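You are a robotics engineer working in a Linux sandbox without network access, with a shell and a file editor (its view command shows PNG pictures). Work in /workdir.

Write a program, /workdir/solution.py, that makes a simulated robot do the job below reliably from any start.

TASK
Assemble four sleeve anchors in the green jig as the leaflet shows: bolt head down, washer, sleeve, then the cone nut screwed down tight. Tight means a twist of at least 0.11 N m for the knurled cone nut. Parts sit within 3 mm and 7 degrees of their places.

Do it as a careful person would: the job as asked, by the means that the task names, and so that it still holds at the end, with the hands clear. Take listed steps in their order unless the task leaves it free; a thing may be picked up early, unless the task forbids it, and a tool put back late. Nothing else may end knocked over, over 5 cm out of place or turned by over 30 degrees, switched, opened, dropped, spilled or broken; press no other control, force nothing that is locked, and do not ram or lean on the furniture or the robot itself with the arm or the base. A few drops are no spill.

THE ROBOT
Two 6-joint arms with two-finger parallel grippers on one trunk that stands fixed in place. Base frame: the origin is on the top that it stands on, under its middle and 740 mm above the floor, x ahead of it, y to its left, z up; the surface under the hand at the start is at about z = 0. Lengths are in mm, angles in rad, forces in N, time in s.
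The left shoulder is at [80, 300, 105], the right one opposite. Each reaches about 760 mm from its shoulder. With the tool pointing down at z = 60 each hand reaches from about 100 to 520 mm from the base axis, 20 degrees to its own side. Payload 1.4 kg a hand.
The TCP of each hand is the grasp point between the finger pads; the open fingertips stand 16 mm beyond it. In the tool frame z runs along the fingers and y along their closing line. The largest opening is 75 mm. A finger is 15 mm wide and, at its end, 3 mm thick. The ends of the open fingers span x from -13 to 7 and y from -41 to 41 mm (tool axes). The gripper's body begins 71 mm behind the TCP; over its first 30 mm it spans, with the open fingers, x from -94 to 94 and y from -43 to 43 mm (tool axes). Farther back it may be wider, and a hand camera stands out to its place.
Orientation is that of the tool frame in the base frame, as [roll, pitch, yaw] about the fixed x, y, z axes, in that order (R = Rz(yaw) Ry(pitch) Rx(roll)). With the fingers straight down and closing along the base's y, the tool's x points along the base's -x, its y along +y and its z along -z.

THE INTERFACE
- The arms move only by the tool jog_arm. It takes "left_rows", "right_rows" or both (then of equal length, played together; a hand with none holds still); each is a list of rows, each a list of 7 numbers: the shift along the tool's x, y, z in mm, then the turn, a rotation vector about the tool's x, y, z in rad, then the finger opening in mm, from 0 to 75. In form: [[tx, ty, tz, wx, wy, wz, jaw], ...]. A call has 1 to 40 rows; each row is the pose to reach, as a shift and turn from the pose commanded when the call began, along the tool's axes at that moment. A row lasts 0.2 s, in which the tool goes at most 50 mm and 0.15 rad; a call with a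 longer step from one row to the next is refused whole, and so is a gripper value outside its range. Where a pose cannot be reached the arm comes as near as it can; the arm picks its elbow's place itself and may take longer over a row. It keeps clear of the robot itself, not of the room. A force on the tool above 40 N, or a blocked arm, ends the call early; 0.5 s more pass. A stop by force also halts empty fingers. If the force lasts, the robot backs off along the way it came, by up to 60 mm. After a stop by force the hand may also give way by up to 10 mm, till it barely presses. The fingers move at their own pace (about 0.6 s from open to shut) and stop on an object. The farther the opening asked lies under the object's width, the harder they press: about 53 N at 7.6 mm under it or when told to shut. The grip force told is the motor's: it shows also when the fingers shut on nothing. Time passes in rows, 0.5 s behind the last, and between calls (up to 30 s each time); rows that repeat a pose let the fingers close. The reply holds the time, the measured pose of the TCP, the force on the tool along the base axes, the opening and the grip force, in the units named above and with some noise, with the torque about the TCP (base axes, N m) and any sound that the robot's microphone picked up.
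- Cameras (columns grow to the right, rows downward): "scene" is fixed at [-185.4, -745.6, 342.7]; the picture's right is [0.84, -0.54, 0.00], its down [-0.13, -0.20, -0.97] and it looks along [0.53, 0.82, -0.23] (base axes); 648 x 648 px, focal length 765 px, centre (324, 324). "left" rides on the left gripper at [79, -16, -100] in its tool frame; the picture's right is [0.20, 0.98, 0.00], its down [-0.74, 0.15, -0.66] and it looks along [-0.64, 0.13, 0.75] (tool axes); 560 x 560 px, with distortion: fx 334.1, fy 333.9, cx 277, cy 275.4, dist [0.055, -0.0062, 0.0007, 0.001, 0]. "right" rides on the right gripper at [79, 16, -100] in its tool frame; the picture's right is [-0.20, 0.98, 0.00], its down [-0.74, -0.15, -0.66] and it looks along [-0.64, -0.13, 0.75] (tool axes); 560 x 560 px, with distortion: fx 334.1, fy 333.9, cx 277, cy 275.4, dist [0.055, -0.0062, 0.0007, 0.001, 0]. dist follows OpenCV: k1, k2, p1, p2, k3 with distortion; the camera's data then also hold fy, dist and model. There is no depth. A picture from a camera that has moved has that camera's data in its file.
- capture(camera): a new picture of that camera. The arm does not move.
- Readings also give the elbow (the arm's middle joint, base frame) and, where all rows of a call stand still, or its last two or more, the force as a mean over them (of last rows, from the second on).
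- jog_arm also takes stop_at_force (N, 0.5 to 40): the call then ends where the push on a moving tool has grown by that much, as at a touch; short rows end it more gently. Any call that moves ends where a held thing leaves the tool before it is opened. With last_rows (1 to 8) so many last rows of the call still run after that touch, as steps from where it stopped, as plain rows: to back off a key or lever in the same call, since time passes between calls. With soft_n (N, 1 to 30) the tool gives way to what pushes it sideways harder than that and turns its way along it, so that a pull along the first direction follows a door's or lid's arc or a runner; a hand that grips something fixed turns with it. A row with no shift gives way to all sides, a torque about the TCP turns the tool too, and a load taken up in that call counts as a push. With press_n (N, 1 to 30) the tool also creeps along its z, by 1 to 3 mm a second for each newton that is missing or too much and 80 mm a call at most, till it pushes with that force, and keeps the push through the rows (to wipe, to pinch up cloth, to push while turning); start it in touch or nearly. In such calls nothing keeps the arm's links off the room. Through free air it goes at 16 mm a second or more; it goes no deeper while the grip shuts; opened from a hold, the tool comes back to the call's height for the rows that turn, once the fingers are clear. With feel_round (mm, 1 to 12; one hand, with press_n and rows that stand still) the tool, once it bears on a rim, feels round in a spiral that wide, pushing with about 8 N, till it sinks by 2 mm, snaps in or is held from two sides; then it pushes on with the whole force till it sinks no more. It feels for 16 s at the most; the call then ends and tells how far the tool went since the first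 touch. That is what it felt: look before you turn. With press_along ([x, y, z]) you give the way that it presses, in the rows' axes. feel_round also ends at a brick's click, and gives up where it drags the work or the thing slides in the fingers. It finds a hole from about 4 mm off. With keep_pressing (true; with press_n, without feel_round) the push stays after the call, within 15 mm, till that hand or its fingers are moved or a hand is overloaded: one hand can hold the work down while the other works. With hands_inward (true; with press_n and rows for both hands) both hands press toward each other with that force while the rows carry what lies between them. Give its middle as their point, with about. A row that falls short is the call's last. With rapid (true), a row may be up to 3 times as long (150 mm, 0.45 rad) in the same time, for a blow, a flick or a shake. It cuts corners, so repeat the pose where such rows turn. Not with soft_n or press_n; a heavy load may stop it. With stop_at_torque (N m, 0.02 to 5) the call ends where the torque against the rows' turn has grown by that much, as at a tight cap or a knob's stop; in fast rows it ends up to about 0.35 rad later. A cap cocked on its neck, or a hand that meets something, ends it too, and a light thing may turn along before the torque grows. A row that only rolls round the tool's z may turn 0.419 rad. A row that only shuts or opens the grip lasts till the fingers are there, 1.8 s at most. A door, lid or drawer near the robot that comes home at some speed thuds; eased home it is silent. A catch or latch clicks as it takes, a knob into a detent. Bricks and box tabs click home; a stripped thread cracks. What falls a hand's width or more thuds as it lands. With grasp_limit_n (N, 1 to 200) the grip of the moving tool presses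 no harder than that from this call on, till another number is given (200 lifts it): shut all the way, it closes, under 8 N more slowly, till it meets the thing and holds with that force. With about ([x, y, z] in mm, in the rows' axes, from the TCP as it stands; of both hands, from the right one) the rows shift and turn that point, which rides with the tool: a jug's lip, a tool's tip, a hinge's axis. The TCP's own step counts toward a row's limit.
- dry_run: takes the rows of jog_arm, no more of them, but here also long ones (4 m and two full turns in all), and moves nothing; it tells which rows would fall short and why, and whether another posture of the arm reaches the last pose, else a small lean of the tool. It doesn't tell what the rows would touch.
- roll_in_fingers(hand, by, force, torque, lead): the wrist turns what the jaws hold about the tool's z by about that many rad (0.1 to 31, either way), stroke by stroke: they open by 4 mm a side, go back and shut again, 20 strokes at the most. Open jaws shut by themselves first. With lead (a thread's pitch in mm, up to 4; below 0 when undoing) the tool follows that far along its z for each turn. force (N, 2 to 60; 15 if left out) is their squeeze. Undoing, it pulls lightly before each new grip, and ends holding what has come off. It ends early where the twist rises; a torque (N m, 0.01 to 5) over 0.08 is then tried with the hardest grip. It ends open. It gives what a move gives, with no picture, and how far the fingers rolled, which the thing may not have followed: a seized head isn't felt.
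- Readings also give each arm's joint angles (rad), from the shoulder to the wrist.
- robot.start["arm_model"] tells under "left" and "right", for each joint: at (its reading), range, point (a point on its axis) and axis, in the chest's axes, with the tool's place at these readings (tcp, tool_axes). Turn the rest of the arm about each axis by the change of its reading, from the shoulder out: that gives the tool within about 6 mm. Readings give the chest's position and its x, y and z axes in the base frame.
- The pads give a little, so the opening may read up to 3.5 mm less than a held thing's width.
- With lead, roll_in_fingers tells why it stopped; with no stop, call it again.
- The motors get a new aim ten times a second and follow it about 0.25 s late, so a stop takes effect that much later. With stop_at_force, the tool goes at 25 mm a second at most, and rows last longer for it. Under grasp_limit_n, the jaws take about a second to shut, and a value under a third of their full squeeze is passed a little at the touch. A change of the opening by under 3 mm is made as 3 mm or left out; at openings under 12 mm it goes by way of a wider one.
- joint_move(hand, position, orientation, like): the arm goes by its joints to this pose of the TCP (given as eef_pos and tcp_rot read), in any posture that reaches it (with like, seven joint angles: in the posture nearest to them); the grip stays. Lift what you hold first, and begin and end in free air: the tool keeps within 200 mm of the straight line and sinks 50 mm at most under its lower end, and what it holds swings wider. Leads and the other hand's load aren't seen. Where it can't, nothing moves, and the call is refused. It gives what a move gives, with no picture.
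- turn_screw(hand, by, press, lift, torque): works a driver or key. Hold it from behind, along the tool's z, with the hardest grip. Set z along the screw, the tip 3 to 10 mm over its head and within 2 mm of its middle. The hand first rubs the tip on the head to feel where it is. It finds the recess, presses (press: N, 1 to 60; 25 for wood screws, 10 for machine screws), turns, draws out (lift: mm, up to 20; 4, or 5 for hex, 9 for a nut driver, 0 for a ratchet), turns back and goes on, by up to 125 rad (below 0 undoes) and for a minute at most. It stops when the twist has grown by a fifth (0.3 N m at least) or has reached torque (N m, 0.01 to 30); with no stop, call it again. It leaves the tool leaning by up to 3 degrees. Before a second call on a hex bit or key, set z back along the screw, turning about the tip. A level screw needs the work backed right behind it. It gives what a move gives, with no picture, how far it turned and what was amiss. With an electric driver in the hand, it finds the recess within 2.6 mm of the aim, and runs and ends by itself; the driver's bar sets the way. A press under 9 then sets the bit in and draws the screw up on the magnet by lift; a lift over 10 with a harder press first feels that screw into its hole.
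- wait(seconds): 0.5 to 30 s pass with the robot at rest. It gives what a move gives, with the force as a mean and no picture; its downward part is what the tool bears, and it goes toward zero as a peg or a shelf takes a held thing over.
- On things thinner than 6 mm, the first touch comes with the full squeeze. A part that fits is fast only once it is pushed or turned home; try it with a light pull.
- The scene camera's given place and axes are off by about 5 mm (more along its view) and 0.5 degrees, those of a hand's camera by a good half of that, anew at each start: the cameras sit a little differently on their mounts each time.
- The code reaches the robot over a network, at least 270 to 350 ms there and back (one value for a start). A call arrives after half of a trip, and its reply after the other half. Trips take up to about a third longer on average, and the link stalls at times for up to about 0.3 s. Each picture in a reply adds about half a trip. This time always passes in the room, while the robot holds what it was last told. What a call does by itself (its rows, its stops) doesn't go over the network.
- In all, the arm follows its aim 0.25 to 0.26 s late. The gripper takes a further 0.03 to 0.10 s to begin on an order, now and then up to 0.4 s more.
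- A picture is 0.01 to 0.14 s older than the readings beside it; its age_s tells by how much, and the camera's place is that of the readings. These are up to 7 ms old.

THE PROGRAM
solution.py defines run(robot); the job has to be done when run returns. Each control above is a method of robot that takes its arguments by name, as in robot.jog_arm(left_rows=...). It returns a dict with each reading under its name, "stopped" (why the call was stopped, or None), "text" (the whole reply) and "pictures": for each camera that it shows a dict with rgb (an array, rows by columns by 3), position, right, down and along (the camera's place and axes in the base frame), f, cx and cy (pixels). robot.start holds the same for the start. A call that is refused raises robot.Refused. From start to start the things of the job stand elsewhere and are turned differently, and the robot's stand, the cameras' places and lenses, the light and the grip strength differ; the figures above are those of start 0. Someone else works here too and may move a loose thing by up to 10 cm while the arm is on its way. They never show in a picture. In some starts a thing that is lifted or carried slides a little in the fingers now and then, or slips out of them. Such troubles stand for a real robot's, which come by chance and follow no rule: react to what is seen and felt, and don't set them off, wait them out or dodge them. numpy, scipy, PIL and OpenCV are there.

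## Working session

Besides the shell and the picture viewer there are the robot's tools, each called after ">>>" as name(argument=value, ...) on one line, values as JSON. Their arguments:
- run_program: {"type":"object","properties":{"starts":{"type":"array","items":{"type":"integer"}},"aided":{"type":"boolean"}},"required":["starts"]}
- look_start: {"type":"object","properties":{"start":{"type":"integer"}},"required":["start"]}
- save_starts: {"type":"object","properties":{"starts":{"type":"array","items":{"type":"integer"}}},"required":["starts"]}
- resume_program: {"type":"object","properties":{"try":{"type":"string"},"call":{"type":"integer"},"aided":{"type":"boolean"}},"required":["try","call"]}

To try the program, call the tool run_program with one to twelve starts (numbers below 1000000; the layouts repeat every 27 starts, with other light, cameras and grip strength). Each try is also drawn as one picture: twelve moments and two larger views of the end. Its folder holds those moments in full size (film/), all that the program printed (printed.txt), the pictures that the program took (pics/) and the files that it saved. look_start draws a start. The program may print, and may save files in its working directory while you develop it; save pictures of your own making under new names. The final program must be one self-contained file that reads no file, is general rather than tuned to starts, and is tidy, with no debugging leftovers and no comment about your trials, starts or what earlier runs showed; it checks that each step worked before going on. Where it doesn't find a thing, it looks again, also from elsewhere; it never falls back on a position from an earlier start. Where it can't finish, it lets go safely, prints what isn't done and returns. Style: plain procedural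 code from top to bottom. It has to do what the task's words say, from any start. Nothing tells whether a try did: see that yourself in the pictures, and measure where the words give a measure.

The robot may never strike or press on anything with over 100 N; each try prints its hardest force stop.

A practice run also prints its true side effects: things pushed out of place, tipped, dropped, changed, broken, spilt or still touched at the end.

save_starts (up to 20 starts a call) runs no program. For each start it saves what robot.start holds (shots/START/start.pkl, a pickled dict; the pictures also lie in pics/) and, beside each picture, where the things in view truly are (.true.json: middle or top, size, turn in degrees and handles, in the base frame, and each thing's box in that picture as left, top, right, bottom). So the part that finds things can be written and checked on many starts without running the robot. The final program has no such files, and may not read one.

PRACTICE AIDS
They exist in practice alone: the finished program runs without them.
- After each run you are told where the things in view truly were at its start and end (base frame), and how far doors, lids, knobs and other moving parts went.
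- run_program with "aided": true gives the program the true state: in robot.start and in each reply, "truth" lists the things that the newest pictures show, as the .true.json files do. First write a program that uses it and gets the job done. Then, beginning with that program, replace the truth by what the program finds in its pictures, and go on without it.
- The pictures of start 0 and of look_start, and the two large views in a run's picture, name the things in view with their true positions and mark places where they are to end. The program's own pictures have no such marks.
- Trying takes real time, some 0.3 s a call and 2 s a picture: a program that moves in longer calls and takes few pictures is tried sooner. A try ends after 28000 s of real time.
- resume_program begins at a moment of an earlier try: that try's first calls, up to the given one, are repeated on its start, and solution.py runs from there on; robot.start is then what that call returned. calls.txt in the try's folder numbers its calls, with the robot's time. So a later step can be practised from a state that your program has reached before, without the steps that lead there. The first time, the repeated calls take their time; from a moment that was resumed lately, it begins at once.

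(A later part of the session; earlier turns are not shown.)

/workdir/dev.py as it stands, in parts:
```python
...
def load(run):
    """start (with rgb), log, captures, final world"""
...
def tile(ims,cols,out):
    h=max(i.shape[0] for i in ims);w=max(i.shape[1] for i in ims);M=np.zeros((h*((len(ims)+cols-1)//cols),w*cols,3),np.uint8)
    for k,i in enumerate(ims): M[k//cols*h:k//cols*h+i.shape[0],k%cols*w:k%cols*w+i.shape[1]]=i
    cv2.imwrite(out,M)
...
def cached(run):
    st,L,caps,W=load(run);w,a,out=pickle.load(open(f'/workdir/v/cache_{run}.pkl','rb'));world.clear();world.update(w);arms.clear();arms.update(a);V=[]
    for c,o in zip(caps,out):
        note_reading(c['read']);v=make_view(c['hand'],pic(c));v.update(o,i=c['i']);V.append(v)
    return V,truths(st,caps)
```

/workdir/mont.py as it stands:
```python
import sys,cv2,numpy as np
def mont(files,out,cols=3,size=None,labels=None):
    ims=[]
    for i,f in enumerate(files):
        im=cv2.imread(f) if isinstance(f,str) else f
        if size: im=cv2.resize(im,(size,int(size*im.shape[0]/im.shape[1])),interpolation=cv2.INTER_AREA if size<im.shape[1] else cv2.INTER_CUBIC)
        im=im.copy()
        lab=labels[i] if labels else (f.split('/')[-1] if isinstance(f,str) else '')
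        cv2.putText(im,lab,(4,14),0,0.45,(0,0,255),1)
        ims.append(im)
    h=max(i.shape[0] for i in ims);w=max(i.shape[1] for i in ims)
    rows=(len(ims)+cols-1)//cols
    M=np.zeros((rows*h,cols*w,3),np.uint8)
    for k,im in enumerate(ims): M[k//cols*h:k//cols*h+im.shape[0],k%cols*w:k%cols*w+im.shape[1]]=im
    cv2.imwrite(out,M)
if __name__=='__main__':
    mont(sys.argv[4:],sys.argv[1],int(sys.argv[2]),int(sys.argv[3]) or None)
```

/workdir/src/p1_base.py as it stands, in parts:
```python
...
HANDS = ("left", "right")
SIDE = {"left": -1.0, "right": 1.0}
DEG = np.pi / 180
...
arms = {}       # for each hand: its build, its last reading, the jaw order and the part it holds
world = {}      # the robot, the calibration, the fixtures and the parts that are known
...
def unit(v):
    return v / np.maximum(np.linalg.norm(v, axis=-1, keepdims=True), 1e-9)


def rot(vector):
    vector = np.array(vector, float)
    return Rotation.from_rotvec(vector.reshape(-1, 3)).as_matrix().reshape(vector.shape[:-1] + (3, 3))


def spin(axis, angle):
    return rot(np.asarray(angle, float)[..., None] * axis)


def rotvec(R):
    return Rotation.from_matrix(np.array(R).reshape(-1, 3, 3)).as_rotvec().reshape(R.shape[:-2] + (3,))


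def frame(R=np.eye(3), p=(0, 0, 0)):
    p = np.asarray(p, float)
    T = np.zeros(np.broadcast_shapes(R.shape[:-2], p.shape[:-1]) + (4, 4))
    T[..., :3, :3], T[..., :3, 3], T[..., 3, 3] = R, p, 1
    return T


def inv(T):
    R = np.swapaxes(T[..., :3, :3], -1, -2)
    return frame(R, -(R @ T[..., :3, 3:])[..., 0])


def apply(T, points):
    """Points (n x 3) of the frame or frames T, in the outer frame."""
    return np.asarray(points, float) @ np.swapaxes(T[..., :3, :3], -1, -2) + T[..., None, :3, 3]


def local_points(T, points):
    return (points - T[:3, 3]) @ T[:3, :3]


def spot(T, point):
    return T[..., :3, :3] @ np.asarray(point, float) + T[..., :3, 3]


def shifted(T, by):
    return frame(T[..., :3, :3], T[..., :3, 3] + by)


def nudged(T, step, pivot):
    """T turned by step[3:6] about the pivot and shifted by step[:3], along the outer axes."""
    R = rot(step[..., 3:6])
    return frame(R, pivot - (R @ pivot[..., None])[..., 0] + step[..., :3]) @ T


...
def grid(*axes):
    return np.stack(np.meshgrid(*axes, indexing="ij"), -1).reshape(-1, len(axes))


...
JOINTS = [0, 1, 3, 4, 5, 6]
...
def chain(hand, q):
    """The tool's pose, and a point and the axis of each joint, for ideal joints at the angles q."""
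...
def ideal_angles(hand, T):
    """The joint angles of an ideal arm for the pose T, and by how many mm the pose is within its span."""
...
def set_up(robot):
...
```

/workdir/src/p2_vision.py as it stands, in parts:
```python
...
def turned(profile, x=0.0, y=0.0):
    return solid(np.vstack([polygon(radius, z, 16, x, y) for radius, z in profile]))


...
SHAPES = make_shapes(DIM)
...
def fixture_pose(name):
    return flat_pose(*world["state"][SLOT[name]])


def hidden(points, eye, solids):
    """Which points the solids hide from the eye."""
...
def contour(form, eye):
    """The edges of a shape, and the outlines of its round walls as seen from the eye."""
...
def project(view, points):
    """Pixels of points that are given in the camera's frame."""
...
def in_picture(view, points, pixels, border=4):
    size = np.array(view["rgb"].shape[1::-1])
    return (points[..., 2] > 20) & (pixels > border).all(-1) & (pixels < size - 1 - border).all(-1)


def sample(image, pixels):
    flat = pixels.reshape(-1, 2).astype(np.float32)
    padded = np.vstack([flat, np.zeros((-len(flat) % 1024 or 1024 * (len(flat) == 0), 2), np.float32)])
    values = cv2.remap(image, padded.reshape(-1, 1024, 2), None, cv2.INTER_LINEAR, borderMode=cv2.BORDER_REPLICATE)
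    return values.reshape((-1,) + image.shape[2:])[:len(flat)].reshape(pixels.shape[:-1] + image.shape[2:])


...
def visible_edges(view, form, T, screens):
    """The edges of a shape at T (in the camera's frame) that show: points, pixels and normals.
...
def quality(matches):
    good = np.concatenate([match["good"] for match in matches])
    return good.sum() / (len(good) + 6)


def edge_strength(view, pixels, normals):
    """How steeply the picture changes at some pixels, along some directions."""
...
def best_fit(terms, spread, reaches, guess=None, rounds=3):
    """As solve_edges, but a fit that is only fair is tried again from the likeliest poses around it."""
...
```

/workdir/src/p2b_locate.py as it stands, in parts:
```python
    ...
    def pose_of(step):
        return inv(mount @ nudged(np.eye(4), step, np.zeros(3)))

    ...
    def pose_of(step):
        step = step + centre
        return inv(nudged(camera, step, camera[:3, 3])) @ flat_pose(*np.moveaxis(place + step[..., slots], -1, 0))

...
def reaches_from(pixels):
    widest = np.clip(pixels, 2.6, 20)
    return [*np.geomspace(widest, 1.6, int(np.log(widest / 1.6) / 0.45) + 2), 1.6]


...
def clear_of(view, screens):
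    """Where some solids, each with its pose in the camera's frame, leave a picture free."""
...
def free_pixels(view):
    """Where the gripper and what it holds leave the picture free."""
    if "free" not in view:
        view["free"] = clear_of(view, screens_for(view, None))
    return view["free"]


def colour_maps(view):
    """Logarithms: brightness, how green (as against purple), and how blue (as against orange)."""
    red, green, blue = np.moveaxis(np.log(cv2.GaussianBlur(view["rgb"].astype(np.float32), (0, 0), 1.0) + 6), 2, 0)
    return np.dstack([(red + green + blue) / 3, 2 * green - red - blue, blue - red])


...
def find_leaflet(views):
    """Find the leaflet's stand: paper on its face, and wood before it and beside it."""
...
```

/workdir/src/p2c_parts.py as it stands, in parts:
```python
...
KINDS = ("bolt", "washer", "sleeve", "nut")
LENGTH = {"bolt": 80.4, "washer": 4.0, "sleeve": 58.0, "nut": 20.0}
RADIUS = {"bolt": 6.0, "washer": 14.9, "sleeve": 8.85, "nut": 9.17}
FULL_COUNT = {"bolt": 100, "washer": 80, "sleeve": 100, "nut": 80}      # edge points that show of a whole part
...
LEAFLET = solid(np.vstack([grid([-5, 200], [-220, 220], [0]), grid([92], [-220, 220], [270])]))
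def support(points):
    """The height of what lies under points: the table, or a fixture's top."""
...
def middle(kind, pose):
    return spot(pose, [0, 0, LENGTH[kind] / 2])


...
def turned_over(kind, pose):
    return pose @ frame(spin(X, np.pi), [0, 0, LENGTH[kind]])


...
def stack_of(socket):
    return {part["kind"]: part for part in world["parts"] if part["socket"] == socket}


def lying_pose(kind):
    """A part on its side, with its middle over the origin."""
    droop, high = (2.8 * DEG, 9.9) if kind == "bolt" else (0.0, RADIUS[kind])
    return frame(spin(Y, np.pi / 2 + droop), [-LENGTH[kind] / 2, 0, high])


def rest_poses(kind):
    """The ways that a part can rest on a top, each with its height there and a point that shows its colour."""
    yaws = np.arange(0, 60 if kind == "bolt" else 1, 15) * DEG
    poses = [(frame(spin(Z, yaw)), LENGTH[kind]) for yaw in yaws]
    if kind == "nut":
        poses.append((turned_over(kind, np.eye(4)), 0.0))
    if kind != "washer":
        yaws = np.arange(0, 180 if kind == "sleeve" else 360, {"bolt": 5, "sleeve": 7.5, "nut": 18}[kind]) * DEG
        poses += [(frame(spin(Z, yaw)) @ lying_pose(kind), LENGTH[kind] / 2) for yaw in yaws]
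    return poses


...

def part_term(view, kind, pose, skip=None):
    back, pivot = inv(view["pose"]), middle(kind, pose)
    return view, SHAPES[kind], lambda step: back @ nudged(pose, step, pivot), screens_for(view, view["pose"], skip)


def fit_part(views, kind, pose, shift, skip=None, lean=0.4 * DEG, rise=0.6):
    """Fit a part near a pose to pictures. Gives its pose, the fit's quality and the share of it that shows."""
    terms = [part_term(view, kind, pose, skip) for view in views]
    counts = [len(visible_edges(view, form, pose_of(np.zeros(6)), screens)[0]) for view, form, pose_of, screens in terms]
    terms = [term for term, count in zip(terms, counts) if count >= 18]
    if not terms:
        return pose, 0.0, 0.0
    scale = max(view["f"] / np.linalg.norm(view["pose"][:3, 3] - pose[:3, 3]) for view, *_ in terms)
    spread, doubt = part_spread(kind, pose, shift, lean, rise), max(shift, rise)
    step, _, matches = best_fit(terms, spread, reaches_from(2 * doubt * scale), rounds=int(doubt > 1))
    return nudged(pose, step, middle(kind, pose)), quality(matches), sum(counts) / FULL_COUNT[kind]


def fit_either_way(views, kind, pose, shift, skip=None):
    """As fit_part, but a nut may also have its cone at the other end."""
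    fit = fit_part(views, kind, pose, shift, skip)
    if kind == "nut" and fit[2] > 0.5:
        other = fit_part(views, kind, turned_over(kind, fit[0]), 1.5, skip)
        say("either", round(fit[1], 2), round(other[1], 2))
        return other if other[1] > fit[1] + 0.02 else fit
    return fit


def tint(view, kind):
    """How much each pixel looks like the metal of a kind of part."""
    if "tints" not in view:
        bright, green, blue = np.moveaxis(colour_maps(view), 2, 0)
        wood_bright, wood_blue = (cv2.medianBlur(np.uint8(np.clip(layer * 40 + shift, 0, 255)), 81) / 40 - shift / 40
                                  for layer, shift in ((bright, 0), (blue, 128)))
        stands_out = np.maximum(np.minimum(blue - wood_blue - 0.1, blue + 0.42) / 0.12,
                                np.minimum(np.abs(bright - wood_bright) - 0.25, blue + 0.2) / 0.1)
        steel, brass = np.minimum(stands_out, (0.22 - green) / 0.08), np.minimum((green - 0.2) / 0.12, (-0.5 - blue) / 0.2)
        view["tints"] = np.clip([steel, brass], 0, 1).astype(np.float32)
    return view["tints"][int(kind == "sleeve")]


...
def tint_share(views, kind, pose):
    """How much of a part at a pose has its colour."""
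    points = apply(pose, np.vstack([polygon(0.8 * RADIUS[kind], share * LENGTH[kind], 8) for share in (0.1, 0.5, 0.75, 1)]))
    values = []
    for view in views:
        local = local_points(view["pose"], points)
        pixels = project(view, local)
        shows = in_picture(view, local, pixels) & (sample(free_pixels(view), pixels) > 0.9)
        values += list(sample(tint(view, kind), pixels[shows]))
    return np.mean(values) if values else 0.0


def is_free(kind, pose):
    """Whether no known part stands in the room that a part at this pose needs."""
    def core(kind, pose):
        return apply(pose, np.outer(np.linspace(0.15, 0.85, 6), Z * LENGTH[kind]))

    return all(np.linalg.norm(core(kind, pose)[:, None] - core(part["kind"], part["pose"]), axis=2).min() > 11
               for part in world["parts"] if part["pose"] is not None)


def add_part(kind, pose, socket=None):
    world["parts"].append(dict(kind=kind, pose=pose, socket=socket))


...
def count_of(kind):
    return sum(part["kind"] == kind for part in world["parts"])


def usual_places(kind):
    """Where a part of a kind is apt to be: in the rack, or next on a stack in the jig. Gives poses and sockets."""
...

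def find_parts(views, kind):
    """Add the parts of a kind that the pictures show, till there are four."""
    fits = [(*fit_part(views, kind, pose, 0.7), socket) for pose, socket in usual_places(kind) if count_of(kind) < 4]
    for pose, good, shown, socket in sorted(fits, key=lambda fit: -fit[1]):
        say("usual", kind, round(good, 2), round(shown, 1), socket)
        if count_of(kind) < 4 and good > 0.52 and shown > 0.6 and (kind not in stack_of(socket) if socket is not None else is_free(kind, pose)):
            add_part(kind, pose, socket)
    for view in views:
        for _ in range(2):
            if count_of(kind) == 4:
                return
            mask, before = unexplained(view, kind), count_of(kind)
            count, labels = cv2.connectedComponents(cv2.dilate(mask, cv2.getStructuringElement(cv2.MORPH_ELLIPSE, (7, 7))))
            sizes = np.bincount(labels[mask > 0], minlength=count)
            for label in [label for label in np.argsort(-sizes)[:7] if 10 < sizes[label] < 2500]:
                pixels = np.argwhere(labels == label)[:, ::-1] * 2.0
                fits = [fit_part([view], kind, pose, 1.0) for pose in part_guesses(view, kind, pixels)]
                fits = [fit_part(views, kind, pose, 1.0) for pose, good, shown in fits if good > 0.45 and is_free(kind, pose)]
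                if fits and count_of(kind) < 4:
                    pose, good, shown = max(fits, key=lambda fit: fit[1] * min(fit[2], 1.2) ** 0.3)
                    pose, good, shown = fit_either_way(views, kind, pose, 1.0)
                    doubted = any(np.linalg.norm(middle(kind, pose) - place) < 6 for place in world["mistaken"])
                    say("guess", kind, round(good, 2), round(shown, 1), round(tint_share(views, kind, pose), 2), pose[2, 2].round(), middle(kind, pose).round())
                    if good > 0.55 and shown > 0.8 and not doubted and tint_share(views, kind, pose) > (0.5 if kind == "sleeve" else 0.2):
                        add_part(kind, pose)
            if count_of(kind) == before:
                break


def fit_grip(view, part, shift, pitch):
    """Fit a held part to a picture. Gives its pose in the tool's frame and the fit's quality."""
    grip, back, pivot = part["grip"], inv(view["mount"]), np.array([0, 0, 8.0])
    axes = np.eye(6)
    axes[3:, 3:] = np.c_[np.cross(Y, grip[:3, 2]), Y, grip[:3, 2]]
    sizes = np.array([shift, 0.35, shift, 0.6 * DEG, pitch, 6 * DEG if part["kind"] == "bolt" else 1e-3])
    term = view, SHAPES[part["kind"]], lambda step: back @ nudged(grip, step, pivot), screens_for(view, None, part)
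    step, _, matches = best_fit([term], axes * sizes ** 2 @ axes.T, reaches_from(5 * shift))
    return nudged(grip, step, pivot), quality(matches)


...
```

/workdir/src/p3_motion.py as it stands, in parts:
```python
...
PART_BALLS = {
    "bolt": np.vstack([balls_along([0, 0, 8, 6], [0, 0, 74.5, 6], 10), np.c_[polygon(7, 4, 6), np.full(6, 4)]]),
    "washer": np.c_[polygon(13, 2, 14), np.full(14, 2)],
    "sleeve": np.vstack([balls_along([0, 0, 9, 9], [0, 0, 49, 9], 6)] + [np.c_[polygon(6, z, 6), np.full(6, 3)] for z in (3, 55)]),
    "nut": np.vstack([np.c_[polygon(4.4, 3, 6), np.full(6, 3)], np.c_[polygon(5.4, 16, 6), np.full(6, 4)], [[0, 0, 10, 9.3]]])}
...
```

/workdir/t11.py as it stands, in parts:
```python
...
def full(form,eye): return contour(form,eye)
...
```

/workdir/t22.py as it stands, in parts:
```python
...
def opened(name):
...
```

```bash
cd /workdir; export OMP_NUM_THREADS=1; python - <<'EOF'
s=open('/workdir/src/p2c_parts.py').read()

old=s[s.index('def rest_poses(kind):'):s.index('def part_term(')]
new='''def along_axis(kind, centre, axis, toward=X + 1e-3 * Y):
    """The poses of a part with its middle and its axis as given, and with its x as near as can be to a direction."""
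    y = unit(np.cross(axis, toward))
    return frame(np.stack([np.cross(y, axis), y, axis], -1), centre - axis * LENGTH[kind] / 2)


def laid_flat(kind, pose):
    """The pose of a part that stands or lies flat on what is under it, nearest to a given one."""
    centre, axis = middle(kind, pose), pose[:3, 2]
    if abs(axis[2]) > 0.7 or kind == "washer":
        rest = along_axis(kind, Z * LENGTH[kind] / 2, Z * np.sign(axis[2]), pose[:3, 0])
    else:
        rest = frame(spin(Z, np.arctan2(axis[1], axis[0]))) @ lying_pose(kind)
    return shifted(rest, np.r_[centre[:2], support(centre[None])])


'''
s=s.replace(old,new)

old=s[s.index('def fit_part('):s.index('def tint(')]
new='''def fit_part(views, kind, pose, shift, skip=None, lean=0.4 * DEG, rise=0.6):
    """Fit a part near a pose to pictures. Gives its pose, the fit's quality and the share of it that shows."""
    terms = [part_term(view, kind, pose, skip) for view in views]
    counts = [len(visible_edges(view, form, pose_of(np.zeros(6)), screens)[0]) for view, form, pose_of, screens in terms]
    terms = [term for term, count in zip(terms, counts) if count >= 18]
    if not terms:
        return pose, 0.0, 0.0
    scale = max(view["f"] / np.linalg.norm(view["pose"][:3, 3] - pose[:3, 3]) for view, *_ in terms)
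    spread, along = np.diag(np.array([shift, shift, rise, lean, lean, 8 * DEG]) ** 2), np.outer(pose[:3, 2], pose[:3, 2])
    spread[3:, 3:] = (np.eye(3) - along) @ spread[3:, 3:] @ (np.eye(3) - along) + along * (8 * DEG if kind == "bolt" else 1e-3) ** 2
    doubt = max(shift, rise)
    step, _, matches = best_fit(terms, spread, reaches_from(2 * doubt * scale), rounds=int(doubt > 1))
    return nudged(pose, step, middle(kind, pose)), quality(matches), sum(counts) / FULL_COUNT[kind]


def fit_every_way(views, kind, pose, shift, skip=None, **freedom):
    """As fit_part, but a nut may also have its cone at the other end, and a bolt's head may be turned."""
    best = fit_part(views, kind, pose, shift, skip, **freedom)
    others = {"nut": [turned_over(kind, best[0])], "bolt": best[0] @ frame(spin(Z, np.array([20, -20]) * DEG))}
    for pose in others.get(kind, []) if best[2] > 0.5 else []:
        best = max(best, fit_part(views, kind, pose, 1.5, skip, **freedom), key=lambda fit: fit[1] + 0.02 * (fit is best))
    return best


'''
s=s.replace(old,new)

old=s[s.index('def tint('):s.index('def is_free(')]
new='''def traces(view):
    """For each pixel how much it speaks for a steel part that is not known, how much for a brass one, and whether it can."""
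    if "signs" not in view:
        bright, green, blue = np.moveaxis(colour_maps(view), 2, 0)
        wood_bright, wood_blue = (cv2.medianBlur(np.uint8(np.clip(layer * 40 + shift, 0, 255)), 81) / 40 - shift / 40
                                  for layer, shift in ((bright, 0), (blue, 128)))
        stands_out = np.maximum(np.minimum(blue - wood_blue - 0.1, blue + 0.42) / 0.12,
                                np.minimum(np.abs(bright - wood_bright) - 0.25, blue + 0.2) / 0.1)
        steel, brass = np.minimum(stands_out, (0.22 - green) / 0.08), np.minimum((green - 0.2) / 0.12, (-0.5 - blue) / 0.2)
        sharp = cv2.morphologyEx(bright, cv2.MORPH_GRADIENT, np.ones((5, 5))) / 0.2 - 1
        back = inv(view["pose"])
        table = clear_of(view, [(SHAPES[name]["solids"], back @ fixture_pose(name)) for name in world["found"]])
        others = [([turned([(62, 0), (62, 150)], *foot[:2]) for foot in [np.zeros(3)] + [arm["foot"] for arm in arms.values()]], back)]
        others += [([LEAFLET], back @ world["leaflet"])] if world["leaflet"] is not None else []
        steel = np.clip(np.maximum(steel, np.minimum(sharp * table, 1 - brass)), 0, 1)
        view["signs"] = np.dstack([steel, np.clip(brass, 0, 1), np.ones_like(steel)]) * (free_pixels(view) * clear_of(view, others))[..., None]
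    known = [(SHAPES[part["kind"]]["solids"], inv(view["pose"]) @ part["pose"]) for part in world["parts"] if part["pose"] is not None]
    return (view["signs"] * clear_of(view, known)[..., None]).astype(np.float32)


def places_with_traces(views, maps, kind):
    """The points over the table where at least two pictures have traces of a kind of part, the plainest first."""
    points = np.pad(grid(np.arange(-20, 600, 4.0), np.arange(-720, 720, 4.0)), ((0, 0), (0, 1)))
    points = shifted(frame(p=points), np.outer(support(points) + (3 if kind == "washer" else 12), Z))[:, :3, 3]
    sums = np.zeros((len(points), 3))
    for view, signs in zip(views, maps):
        near = np.flatnonzero(np.linalg.norm(points - view["pose"][:3, 3], axis=1) < 1.7 * view["pose"][2, 3])
        local = local_points(view["pose"], points[near])
        pixels = project(view, local)
        sums[near] += sample(cv2.GaussianBlur(signs, (0, 0), 5), pixels) * in_picture(view, local, pixels)[:, None]
    scores, places = sums[:, int(kind == "sleeve")] / (sums[:, 2] + 0.3) * (sums[:, 2] > 1.2), []
    while scores.max() > 0.15 and len(places) < 8:
        places.append((points[scores.argmax()], scores.max()))
        scores[np.linalg.norm(points - places[-1][0], axis=1) < 22] = 0
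    return places


def pose_scores(views, maps, kind, centres, axes):
    """How well the pictures show a part at each of many places: its outline, and traces of it within."""
    inner = PART_BALLS[kind][:, :3]
    sums = np.zeros((4, len(centres)))
    for view, signs in zip(views, maps):
        toward = view["pose"][:3, 3] - centres
        poses = inv(view["pose"]) @ along_axis(kind, centres, axes, toward)
        for sign in (1, -1):
            eye, some = np.array([200.0, 0, 200 * sign]), (toward * axes).sum(1) * sign >= 0
            edges = contour(SHAPES[kind], eye)[::2]
            edges = edges[~hidden(edges[:, :3], eye, SHAPES[kind]["solids"])]
            points = apply(poses[some], edges[:, :3])
            pixels = project(view, points)
            along = project(view, points + 0.5 * edges[:, 3:] @ np.swapaxes(poses[some, :3, :3], 1, 2)) - pixels
            weight = sample(signs[..., 2], pixels) * in_picture(view, points, pixels) * np.linalg.norm(along, axis=-1)
            strength = np.sqrt(edge_strength(view, pixels, unit(along)[..., ::-1] * [1, -1]))
            sums[:2, some] += [(strength * weight).mean(1), weight.mean(1)]
        points = apply(poses, inner)
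        pixels = project(view, points)
        within = (sample(signs, pixels) * in_picture(view, points, pixels)[..., None]).mean(1)
        sums[2:] += [within[:, int(kind == "sleeve")], within[:, 2]]
    return sums[0] / (sums[1] + 0.3) * (0.25 + sums[2] / (sums[3] + 0.5))


def likely_poses(views, maps, kind, place):
    """The best standing, lying and leaning pose of a part near a place, by a search that closes in on each."""
    rng, poses = world["random"], []
    for squash, count in (([0, 0, 1], 500), ([1, 1, 0], 1500), ([1, 1, 1], 1500)):
        axes = unit(rng.normal(size=(count, 3)) * squash)
        centres = place + rng.normal(size=(count, 3)) * 7 + axes * rng.uniform(-0.5, 0.5, (count, 1)) * LENGTH[kind]
        low = np.abs(axes[:, 2]) * LENGTH[kind] / 2 + np.hypot(*axes.T[:2]) * RADIUS[kind]
        centres[:, 2] = support(place[None]) * (rng.random(count) < 0.7) + low + rng.uniform(0, 8, count) * all(squash)
        for scatter in (4.0, 3.0, 2.2, 1.6, 1.1, 0.7):
            best = np.repeat(np.argsort(-pose_scores(views, maps, kind, centres, axes))[:round(8 * scatter)], round(36 / scatter))
            noise = rng.normal(size=(2, len(best), 3)) * scatter * rng.random((len(best), 1))
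            centres = centres[best] + noise[0] + axes[best] * rng.normal(size=(len(best), 1)) * scatter * LENGTH[kind] / 60
            axes = unit(axes[best] + noise[1] * squash * 2 / max(LENGTH[kind], 2 * RADIUS[kind]))
        scores = pose_scores(views, maps, kind, centres, axes)
        poses.append((scores.max(), along_axis(kind, centres[scores.argmax()], axes[scores.argmax()])))
    return poses


def fit_stray(views, kind, pose):
    """Fit a part that may rest in any way. It is taken to rest flat if that fits about as well."""
    free = fit_every_way(views, kind, pose, 1.5, lean=4 * DEG, rise=1.5)
    flat = fit_every_way(views, kind, laid_flat(kind, free[0]), 1.5)
    pose, good, shown = flat if flat[1] > free[1] - 0.04 else free
    return turned_over(kind, pose) if kind in ("washer", "sleeve") and pose[2, 2] < 0 else pose, good, shown


'''
s=s.replace(old,new)
open('/workdir/src/p2c_parts.py','w').write(s)
EOF
cat > t23.py <<'EOF'
exec(open('t22.py').read())
name=sys.argv[1];V,T=opened(name)
kinds=sys.argv[2].split(',')
world['parts']=[p for p in world['parts'] if p['pose'] is not None and not (p['kind'] in kinds and p['socket'] is None)]
t=time.time();maps=[traces(v) for v in V];print('traces',round(time.time()-t,1))
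tile([np.hstack([v['rgb'][:330,:,::-1],np.uint8(m[:330]*[255,255,60])]) for v,m in zip(V[:3],maps)],1,'v/a.png')
for kind in kinds:
    print([(t['centre'],t['tilt']) for t in T if kind in t['name'] and t['centre'][2]<55 and 'board' not in t['name']])
    for place,sc in places_with_traces(V,maps,kind):
        t=time.time();G=likely_poses(V,maps,kind,place);t1=time.time()-t
        out=[]
        for s,p in G:
            pose,g,sh=fit_stray(V,kind,p);out.append(f'{s:.2f}->{g:.2f}/{sh:.1f} {middle(kind,pose).round()} z{pose[2,2]:.2f}')
        print(kind,place,round(sc,2),' | '.join(out),'%.1f %.1f'%(t1,time.time()-t-t1))
EOF
python t23.py 014_start0_434 nut
```

```text
traces 0.3
[([210.0, -71.0, 10.0], 180), ([374.0, -54.0, 10.0], 180)]
nut [220. -72.  12.] 0.62 2.39->0.71/1.0 [213. -73.  11.] z-1.00 | 1.83->0.38/0.9 [212. -70.   9.] z-0.00 | 2.31->0.62/1.2 [213. -73.  10.] z-1.00 0.3 0.5
nut [376. -60.  12.] 0.57 1.53->0.53/3.1 [378. -57.  10.] z-1.00 | 1.63->0.44/3.1 [378. -57.   9.] z0.00 | 1.76->0.47/2.5 [375. -59.  12.] z0.37 0.2 1.2
nut [ 288. -112.   12.] 0.38 0.99->0.18/2.1 [ 283. -117.   10.] z-1.00 | 1.08->0.26/2.1 [ 287. -108.    9.] z-0.00 | 1.07->0.22/2.4 [ 290. -110.   10.] z-1.00 0.2 0.5
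nut [ 260. -112.   12.] 0.35 0.85->0.23/1.4 [ 243. -112.    4.] z-1.00 | 0.94->0.21/1.8 [ 262. -108.    9.] z-0.00 | 1.03->0.24/2.5 [ 287. -109.   11.] z-0.67 0.2 0.4
nut [ 388. -136.   12.] 0.34 0.69->0.27/3.1 [ 393. -130.   10.] z1.00 | 1.24->0.37/2.8 [ 392. -126.    4.] z-0.00 | 1.19->0.38/3.0 [ 392. -126.    9.] z-0.00 0.2 0.6
nut [ 236. -112.   12.] 0.3 0.87->0.21/1.4 [ 244. -111.   10.] z1.00 | 1.02->0.21/1.1 [ 235. -110.    9.] z-0.00 | 0.90->0.19/1.5 [ 256. -110.   10.] z-1.00 0.3 0.3
nut [ 368. -124.   12.] 0.17 0.64->0.26/3.1 [ 392. -129.   10.] z1.00 | 1.14->0.33/2.5 [ 393. -126.    9.] z0.00 | 1.01->0.35/3.0 [ 393. -127.    9.] z-0.00 0.2 0.4
```

View /workdir/v/a.png

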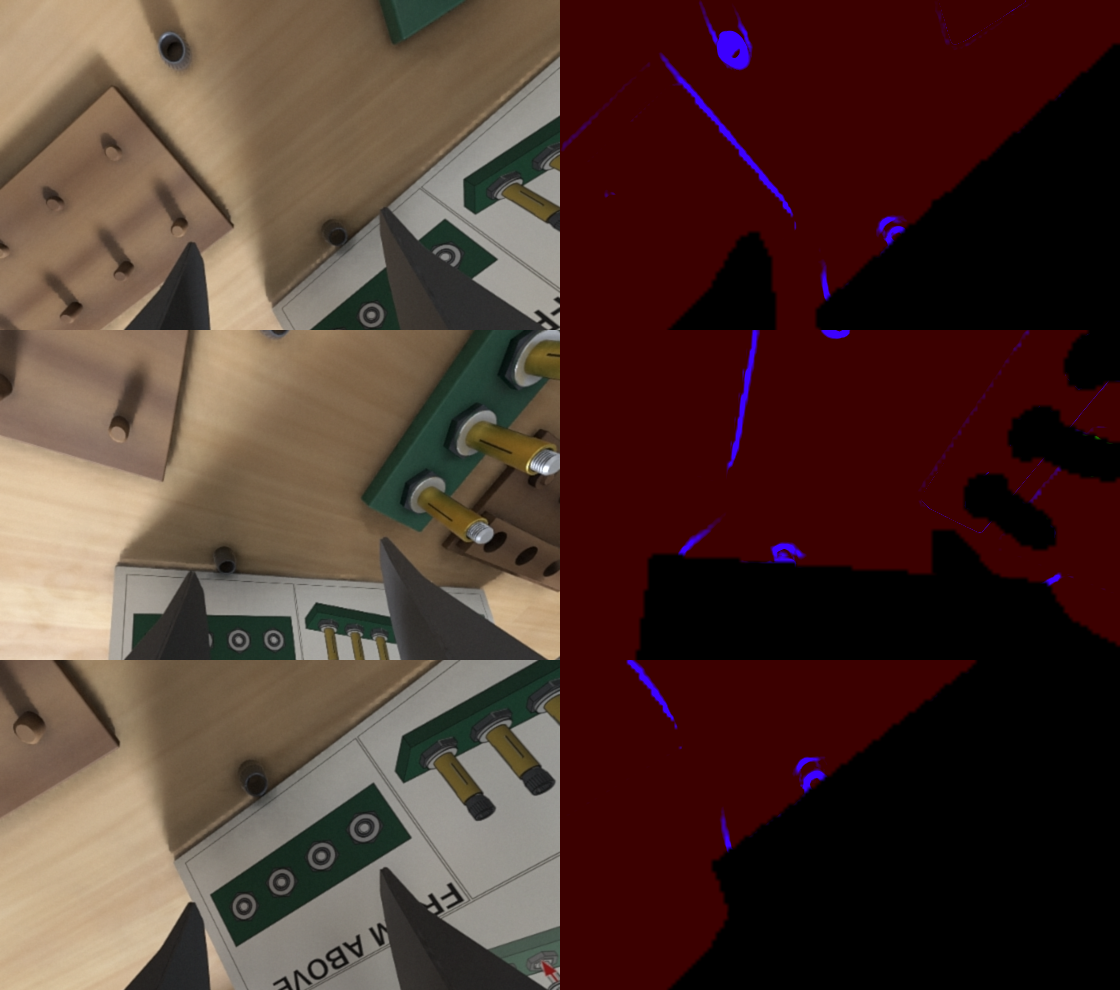

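```bash
cd /workdir; export OMP_NUM_THREADS=1; python - <<'EOF'
s=open('/workdir/src/p2c_parts.py').read()
old=s[s.index('def find_parts('):s.index('def fit_grip(')]
new='''def views_of(views, place, most=4):
    """The pictures that show a place best."""
    def distance(view):
        local = local_points(view["pose"], place[None])
        pixels = project(view, local)
        shows = in_picture(view, local, pixels, 12)[0] and sample(free_pixels(view), pixels)[0] > 0.9
        return np.linalg.norm(local) if shows else np.inf

    return [view for view in sorted(views, key=distance)[:most] if distance(view) < 1.8 * view["pose"][2, 3]]


def find_usual(views, kind):
    """Add the parts of a kind that stand where they are apt to be."""
    fits = [(*fit_part(views_of(views, pose[:3, 3]), kind, pose, 0.7), socket) for pose, socket in usual_places(kind)]
    for pose, good, shown, socket in sorted(fits, key=lambda fit: -fit[1]):
        say("usual", kind, round(good, 2), round(shown, 1), socket)
        vacant = is_free(kind, pose) if socket is None else kind not in stack_of(socket)
        if count_of(kind) < 4 and good > 0.52 and shown > 0.6 and vacant:
            add_part(kind, pose, socket)


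def find_strays(views, kind, fresh):
    """Add the parts of a kind that rest anywhere, in any way. Only places that the fresh pictures show are tried."""
    fits = []
    for place in places_with_traces(views, kind):
        some = views_of(views, place)
        if len(some) > 1 and views_of(fresh, place):
            fits += [fit_stray(some, kind, pose) for pose in likely_poses(some, kind, place)]
    for pose, good, shown in sorted(fits, key=lambda fit: -fit[1] * min(fit[2], 1.6) ** 0.3):
        doubted = any(np.linalg.norm(middle(kind, pose) - place) < 8 for place in world["mistaken"])
        if count_of(kind) < 4 and good > 0.48 and shown > 1.1 and is_free(kind, pose) and not doubted:
            say("stray", kind, round(good, 2), round(shown, 1), pose[2, 2].round(2), middle(kind, pose).round())
            add_part(kind, pose)


def find_parts(views, kind, fresh):
    """Add the parts of a kind that the pictures show, till there are four."""
    if count_of(kind) < 4:
        find_usual(views, kind)
    for _ in range(2):
        before = count_of(kind)
        if before < 4:
            for view in views:
                view["traces"] = traces(view)
            find_strays(views, kind, fresh)
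        if count_of(kind) == before:
            break


'''
s=s.replace(old,new)
s=s.replace('def places_with_traces(views, maps, kind):','def places_with_traces(views, kind):').replace('def pose_scores(views, maps, kind,','def pose_scores(views, kind,').replace('def likely_poses(views, maps, kind','def likely_poses(views, kind').replace('pose_scores(views, maps, kind,','pose_scores(views, kind,')
s=s.replace('''    for view, signs in zip(views, maps):
        near =''','''    for view in views:
        near =''').replace('cv2.GaussianBlur(signs, (0, 0), 5)','cv2.GaussianBlur(view["traces"], (0, 0), 5)')
s=s.replace('''    for view, signs in zip(views, maps):
        toward = view["pose"][:3, 3] - centres''','''    for view in views:
        signs, toward = view["traces"], view["pose"][:3, 3] - centres''')
s=s.replace('''        places.append((points[scores.argmax()], scores.max()))
        scores[np.linalg.norm(points - places[-1][0], axis=1) < 22] = 0''','''        places.append(points[scores.argmax()])
        scores[np.linalg.norm(points - places[-1], axis=1) < 22] = 0''')
s=s.replace('''        poses.append((scores.max(), along_axis(kind, centres[scores.argmax()], axes[scores.argmax()])))
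    return poses''','''        poses.append((scores.max(), along_axis(kind, centres[scores.argmax()], axes[scores.argmax()])))
    return [pose for score, pose in poses if score > max(0.7 * max(score for score, _ in poses), 1.0)]''')
s=s.replace('''    points = shifted(frame(p=points), np.outer(support(points) + (3 if kind == "washer" else 12), Z))[:, :3, 3]
''','''    points[:, 2] = support(points) + (3 if kind == "washer" else 12)
''')
open('/workdir/src/p2c_parts.py','w').write(s)
EOF
python t22.py 014_start0:1:28 014_start1:1:26 014_start4:1:26 014_start6:1:27
cat > t24.py <<'EOF'
exec(open('t22.py').read())
def say(*a):
    if a[0]=='stray': print('   ',*a)
for name in sys.argv[2:]:
    if name.startswith('009'):
        V,T=cached(name);T=[t for d in T.values() for t in d.values()];world.update(mistaken=[],parts=[]);find_leaflet(V)
    else: V,T=opened(name)
    kinds=sys.argv[1].split(',')
    world['parts']=[p for p in world['parts'] if p['pose'] is not None and not (p['kind'] in kinds and p['socket'] is None)]
    print(name,len(V))
    for kind in kinds:
        t=time.time();find_parts(V,kind,V);t=time.time()-t
        tr={tuple(x['centre']):x['tilt'] for x in T if kind in x['name'] and 'board' not in x['name']}
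        off=np.zeros(3);mine=[p for p in world['parts'] if p['kind']==kind]
        res=[]
        for p in mine:
            m=middle(kind,p['pose']);k=min(tr,key=lambda c:np.linalg.norm(m-c)) if tr else None
            if k is None: res.append('?');continue
            d=np.linalg.norm(m-k);dt=abs(np.degrees(np.arccos(np.clip(p['pose'][2,2],-1,1)))-tr[k])
            if kind in('sleeve','washer'): dt=min(dt,abs(180-dt))
            res.append('ok' if d<20 and dt<8 else f'BAD {m.round()} {d:.0f} {dt:.0f}')
        print('  ',kind,len(mine),res,'%.0fs'%t)
EOF
python t24.py bolt,washer,sleeve,nut 014_start0_1 014_start1_1 014_start4_1 014_start6_1
```

```text
014_start0_1 13
   bolt 4 ['ok', 'ok', 'ok', 'ok'] 0s
   washer 4 ['ok', 'ok', 'ok', 'ok'] 0s
    stray sleeve 0.86 3.0 1.0 [ 279. -272.   41.]
    stray sleeve 0.85 4.0 1.0 [ 235. -245.   41.]
    stray sleeve 0.77 4.0 1.0 [ 340. -220.   29.]
    stray sleeve 0.74 2.0 1.0 [ 204. -165.   41.]
   sleeve 4 ['ok', 'ok', 'ok', 'ok'] 9s
    stray nut 0.78 4.1 1.0 [ 337. -171.   10.]
    stray nut 0.77 2.2 -0.0 [ 336. -307.   10.]
    stray nut 0.72 3.7 1.0 [ 336. -280.   10.]
    stray nut 0.71 3.7 1.0 [ 226. -286.   22.]
   nut 4 ['ok', 'ok', 'ok', 'ok'] 14s
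014_start1_1 12
   bolt 4 ['ok', 'ok', 'ok', 'ok'] 1s
   washer 4 ['ok', 'ok', 'ok', 'ok'] 0s
    stray sleeve 0.88 3.6 1.0 [ 313. -208.   43.]
    stray sleeve 0.87 4.1 1.0 [ 341. -146.   30.]
    stray sleeve 0.81 4.0 1.0 [ 265. -216.   42.]
    stray sleeve 0.79 4.0 1.0 [ 238. -110.   41.]
   sleeve 4 ['ok', 'ok', 'ok', 'ok'] 10s
    stray nut 0.81 3.9 -0.0 [339. -95.  10.]
    stray nut 0.79 3.0 0.0 [185. -91.  10.]
    stray nut 0.73 3.9 1.0 [ 264. -157.   22.]
    stray nut 0.72 4.0 1.0 [256. -71.  22.]
   nut 4 ['BAD [339. -95.  10.] 92 90', 'ok', 'ok', 'ok'] 18s
014_start4_1 12
   bolt 4 ['ok', 'ok', 'ok', 'ok'] 1s
   washer 4 ['ok', 'ok', 'ok', 'ok'] 0s
    stray sleeve 0.72 4.0 1.0 [ 298. -135.   41.]
    stray sleeve 0.7 3.8 0.0 [ 360. -198.    9.]
    stray sleeve 0.7 4.0 1.0 [267. -82.  41.]
    stray sleeve 0.66 2.0 0.0 [ 350. -264.    9.]
   sleeve 4 ['ok', 'ok', 'ok', 'ok'] 10s
    stray nut 0.84 4.1 1.0 [ 277. -205.   22.]
    stray nut 0.81 4.2 1.0 [227. -41.  22.]
    stray nut 0.78 4.2 1.0 [ 340. -147.   10.]
    stray nut 0.74 4.2 1.0 [315. -73.  22.]
   nut 4 ['BAD [ 277. -205.   22.] 82 0', 'ok', 'ok', 'ok'] 17s
014_start6_1 12
   bolt 4 ['ok', 'ok', 'ok', 'ok'] 1s
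   washer 4 ['ok', 'ok', 'ok', 'ok'] 0s
    stray sleeve 0.78 4.0 1.0 [ 284. -133.   41.]
    stray sleeve 0.77 3.8 1.0 [ 346. -165.   29.]
    stray sleeve 0.73 3.7 1.0 [ 344. -112.   29.]
    stray sleeve 0.65 3.7 0.0 [ 286. -288.    9.]
   sleeve 4 ['ok', 'ok', 'ok', 'ok'] 9s
    stray nut 0.83 4.0 1.0 [ 264. -187.   22.]
    stray nut 0.82 3.6 1.0 [239. -68.  22.]
    stray nut 0.76 4.2 0.0 [ 268. -266.    9.]
    stray nut 0.73 4.2 -0.0 [355. -72.   9.]
   nut 4 ['ok', 'ok', 'ok', 'ok'] 15s
```

```bash
cd /workdir; export OMP_NUM_THREADS=1; cat > t25.py <<'EOF'
# false positives: all parts known, look for a fifth of each kind; and bolts/washers without the usual places
exec(open('t22.py').read())
def say(*a):
    if a[0]=='stray': print('   ',*a)
_c=count_of
for name in sys.argv[1:]:
    V,T=opened(name);print(name)
    for kind in KINDS: find_parts(V,kind,V)
    keep=list(world['parts']);print(len(keep),'known; fifth:')
    for kind in KINDS:
        count_of=lambda k:_c(k)-1
        for v in V: v['traces']=traces(v)
        t=time.time();fits=[]
        for place in places_with_traces(V,kind):
            some=views_of(V,place)
            if len(some)>1: fits+=[(*fit_stray(some,kind,p),len(some)) for p in likely_poses(some,kind,place)]
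        print('  ',kind,[(round(g,2),round(s,1),n,middle(kind,p).round().tolist()) for p,g,s,n in sorted(fits,key=lambda f:-f[1])[:3]],'%.0fs'%(time.time()-t))
    count_of=_c
    for kind in ('bolt','washer'):
        world['parts']=[p for p in keep if p['kind']!=kind]
        for v in V: v['traces']=traces(v)
        t=time.time();find_strays(V,kind,V);print('  ',kind,'%.0fs'%(time.time()-t))
EOF
(python t25.py 014_start0_1 014_start4_1 > v/o1.txt &  python t25.py 014_start6_1 014_start6_433 > v/o2.txt; wait); cat v/o1.txt v/o2.txt | grep -v "stray \(sleeve\|nut\)"
```

```text
014_start0_1
16 known; fifth:
   bolt [(np.float64(0.39), 2.0, 2, [347.0, 600.0, 8.0]), (np.float64(0.38), 2.0, 2, [338.0, 597.0, 8.0]), (np.float64(0.36), 2.0, 2, [347.0, 600.0, 8.0])] 6s
   washer [(np.float64(0.61), 1.0, 2, [304.0, 577.0, 16.0]), (np.float64(0.53), 1.4, 2, [83.0, 195.0, 20.0]), (np.float64(0.53), 1.4, 3, [79.0, 194.0, 21.0])] 3s
   sleeve [] 0s
   nut [(np.float64(0.58), 2.3, 4, [176.0, 96.0, 22.0]), (np.float64(0.48), 1.6, 2, [42.0, 208.0, 2.0]), (np.float64(0.48), 1.9, 2, [308.0, 599.0, 12.0])] 6s
    stray bolt 0.77 2.6 1.0 [289. 197.  54.]
    stray bolt 0.74 2.5 1.0 [294. 254.  53.]
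    stray bolt 0.74 2.5 1.0 [298. 311.  52.]
    stray bolt 0.67 2.5 1.0 [304. 368.  52.]
   bolt 19s
    stray washer 0.8 3.6 1.0 [225. 202.  24.]
    stray washer 0.73 3.6 1.0 [230. 259.  23.]
    stray washer 0.71 3.6 1.0 [234. 316.  24.]
    stray washer 0.66 3.3 1.0 [239. 372.  23.]
   washer 7s
014_start4_1
16 known; fifth:
   bolt [(np.float64(0.38), 2.1, 4, [226.0, 150.0, 6.0]), (np.float64(0.38), 2.5, 3, [212.0, 130.0, 27.0]), (np.float64(0.35), 2.1, 2, [373.0, 705.0, 9.0])] 12s
   washer [(np.float64(0.54), 2.5, 4, [346.0, -187.0, 6.0]), (np.float64(0.53), 2.4, 4, [343.0, -188.0, 13.0]), (np.float64(0.44), 1.1, 3, [198.0, 113.0, 22.0])] 7s
   sleeve [] 0s
   nut [(np.float64(0.56), 1.1, 3, [196.0, 115.0, 22.0]), (np.float64(0.53), 3.2, 4, [265.0, 179.0, 29.0]), (np.float64(0.53), 2.7, 4, [228.0, 147.0, 24.0])] 14s
    stray bolt 0.83 2.5 1.0 [276. 440.  53.]
    stray bolt 0.81 1.7 1.0 [312. 332.  54.]
    stray bolt 0.79 2.6 1.0 [294. 386.  53.]
    stray bolt 0.75 2.4 1.0 [259. 495.  53.]
   bolt 20s
    stray washer 0.86 3.6 1.0 [234. 366.  23.]
    stray washer 0.82 3.7 1.0 [216. 420.  23.]
    stray washer 0.79 3.5 1.0 [252. 312.  23.]
    stray washer 0.76 2.8 1.0 [198. 474.  22.]
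   washer 7s
014_start6_1
16 known; fifth:
   bolt [(np.float64(0.42), 2.0, 4, [253.0, 186.0, 19.0]), (np.float64(0.41), 2.9, 4, [244.0, 165.0, 33.0]), (np.float64(0.41), 2.9, 4, [244.0, 165.0, 33.0])] 12s
   washer [(np.float64(0.52), 2.3, 4, [274.0, -297.0, 12.0]), (np.float64(0.47), 2.2, 4, [257.0, 163.0, 22.0]), (np.float64(0.46), 2.7, 4, [271.0, -254.0, 14.0])] 6s
   sleeve [] 0s
   nut [(np.float64(0.62), 3.3, 4, [253.0, 161.0, 27.0]), (np.float64(0.61), 2.1, 4, [254.0, 161.0, 26.0]), (np.float64(0.6), 2.5, 4, [264.0, 117.0, 28.0])] 15s
    stray bolt 0.83 2.6 1.0 [298. 377.  52.]
    stray bolt 0.8 2.5 1.0 [315. 323.  53.]
    stray bolt 0.79 2.5 1.0 [280. 432.  52.]
    stray bolt 0.78 2.5 1.0 [262. 486.  52.]
   bolt 25s
    stray washer 0.82 3.6 1.0 [237. 357.  23.]
    stray washer 0.81 3.4 1.0 [255. 303.  23.]
    stray washer 0.8 3.6 1.0 [219. 411.  23.]
    stray washer 0.75 2.2 1.0 [201. 466.  22.]
   washer 5s
014_start6_433
16 known; fifth:
   bolt [] 0s
   washer [] 0s
   sleeve [] 0s
   nut [] 0s
   bolt 0s
   washer 0s
```

```bash
cd /workdir; export OMP_NUM_THREADS=1; cat > t26.py <<'EOF'
exec(open('dev.py').read())
st,L,caps,W=load('014_start4');world.update(W[0]);arms.update(W[1])
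for q in ([2.09,-0.34,2.66,1.07,2.51,-1.01],[2.11,-0.3,2.62,1.22,2.46,-1.04],[2.12,-0.31,2.61,1.14,2.45,-1.07],[2.12,-0.43,2.37,1.49,2.45,-1.08]):
    T,P,A=chain('right',np.array(q));print('elbow',P[2],'wrist',P[3],'centre',P[4],'tcp',T[:3,3],'cam',spot(T,[79,16,-100]),'back',spot(T,[-94,0,-75]))
# closest approaches in all runs without a complaint
import glob
for run in ['014_start0','014_start1','014_start4','014_start6']:
    st,L,caps,W=load(run);out=[]
    for i,e in enumerate(L):
        if e['name']=='jog_arm':
            h=[k[:-5] for k in e['args'] if k.endswith('_rows')][0];q=np.array(e['reply'][h+'_joint angles'])[JOINTS];T,P,A=chain(h,q)
            out.append((round(np.hypot(*P[4][:2])),round(np.hypot(*P[3][:2])),i+1,h,P[4].round().tolist(),'body' in e['reply']['text']))
    print(run,sorted(out)[:3], [o for o in sorted(out) if not o[-1]][:2])
print(st['arm_model']['right']['range'])
EOF
python t26.py; python mont.py v/a.png 3 540 runs/014_start4/film/*0[5-6]*.png runs/014_start6/film/*05*.png 2>&1 | tail -1; ls runs/014_start4/film
```

```text
elbow [  93.87 -359.09  354.05] wrist [ -15.42 -167.86  231.13] centre [  -6.39 -183.65  159.39] tcp [ 148.77 -140.37   99.09] cam [ 122.4  -187.41  215.66] back [  33.8  -155.92   67.44]
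elbow [  89.9  -349.8   357.37] wrist [ -23.2  -160.79  234.45] centre [  -8.45 -185.43  166.24] tcp [ 148.39 -149.54  105.44] cam [ 117.82 -176.04  227.34] back [  35.19 -173.26   72.5 ]
elbow [  91.71 -351.65  356.58] wrist [ -24.53 -161.72  238.08] centre [ -13.17 -180.28  167.35] tcp [ 139.29 -136.93  100.57] cam [ 115.97 -171.1   222.17] back [  25.05 -161.68   72.31]
elbow [ 107.12 -376.83  345.12] wrist [ -23.46 -163.47  312.67] centre [ -12.47 -181.43  241.72] tcp [ 139.54 -137.09  174.56] cam [ 116.77 -171.51  296.19] back [  25.38 -162.5   146.6 ]
014_start0 [(116, 116, 345, 'left', [95.0, 67.0, 278.0], False), (116, 116, 346, 'left', [95.0, 67.0, 278.0], False), (136, 135, 309, 'left', [79.0, 111.0, 284.0], False)] [(116, 116, 345, 'left', [95.0, 67.0, 278.0], False), (116, 116, 346, 'left', [95.0, 67.0, 278.0], False)]
014_start1 [(129, 126, 429, 'left', [86.0, -96.0, 294.0], False), (143, 139, 431, 'left', [107.0, -96.0, 225.0], False), (145, 141, 433, 'left', [107.0, -98.0, 189.0], False)] [(129, 126, 429, 'left', [86.0, -96.0, 294.0], False), (143, 139, 431, 'left', [107.0, -96.0, 225.0], False)]
014_start4 [(179, 191, 228, 'right', [85.0, -158.0, 337.0], False), (179, 192, 226, 'right', [72.0, -164.0, 333.0], False), (180, 161, 276, 'right', [-1.0, -180.0, 171.0], True)] [(179, 191, 228, 'right', [85.0, -158.0, 337.0], False), (179, 192, 226, 'right', [72.0, -164.0, 333.0], False)]
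014_start6 [(136, 153, 455, 'right', [126.0, -53.0, 163.0], False), (136, 153, 456, 'right', [125.0, -53.0, 163.0], False), (136, 153, 457, 'right', [126.0, -52.0, 164.0], False)] [(136, 153, 455, 'right', [126.0, -53.0, 163.0], False), (136, 153, 456, 'right', [125.0, -53.0, 163.0], False)]
[[-2.58309, 3.01942], [-1.53589, 2.05949], [0.0, 0.0], [0.03491, 3.05433], [-1.53589, 1.53589], [0.03491, 3.10669], [-2.05949, 2.05949]]
00_0s.png
01_38s.png
02_108s.png
03_151s.png
04_212s.png
05_297s.png
06_472s.png
07_649s.png
08_807s.png
09_953s.png
10_1180s.png
11_1379s.png
```

```bash
cd /workdir; cat > src/e9.py <<'EOF'

def run(robot):
    import pickle
    set_up(robot)
    world["ceiling"] = 0.0
    rng, out = np.random.default_rng(0), []
    for hand in HANDS:
        n = 60000
        R = rot(rng.normal(size=(n, 3)) * [0.5, 0.5, 0]) @ spin(Z, rng.uniform(-np.pi, np.pi, n)) @ spin(Y, np.pi)
        P = np.c_[rng.uniform(40, 200, n), rng.uniform(-120, 470, n) * -SIDE[hand], rng.uniform(10, 130, n)]
        q, room = ideal_angles(hand, frame(R, P))
        lim = arms[hand]["range"]
        ok = (room > 10) & (q > lim[:, 0] + .03).all(1) & (q < lim[:, 1] - .03).all(1)
        for goal in q[ok][:160]:
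            start = arms[hand]["q"]
            high = goal + [0, -0.15, -0.35, 0.2, 0, 0]
            high = np.clip(high, lim[:, 0] + .03, lim[:, 1] - .03)
            path = np.vstack([np.linspace(start, high, 23)[1:], np.linspace(high, goal, 19)[1:]])
            steps = inv(arms[hand]["aim"]) @ chain(hand, path)[0]
            rows = np.c_[steps[:, :3, 3], rotvec(steps[:, :3, :3]), np.full(40, 30.0)]
            try:
                r = robot.dry_run(**{hand + "_rows": rows.tolist()})
                out.append((hand, path, r["text"]))
            except robot.Refused as e:
                out.append((hand, path, "REFUSED " + str(e)))
    pickle.dump((out, {k: v for k, v in world.items() if k != "robot"}, arms), open("probe.pkl", "wb"))
EOF
cat src/p1_base.py src/p2_vision.py src/p3_motion.py src/e9.py > solution.py; python -m py_compile solution.py
```

```text
(no output)
```

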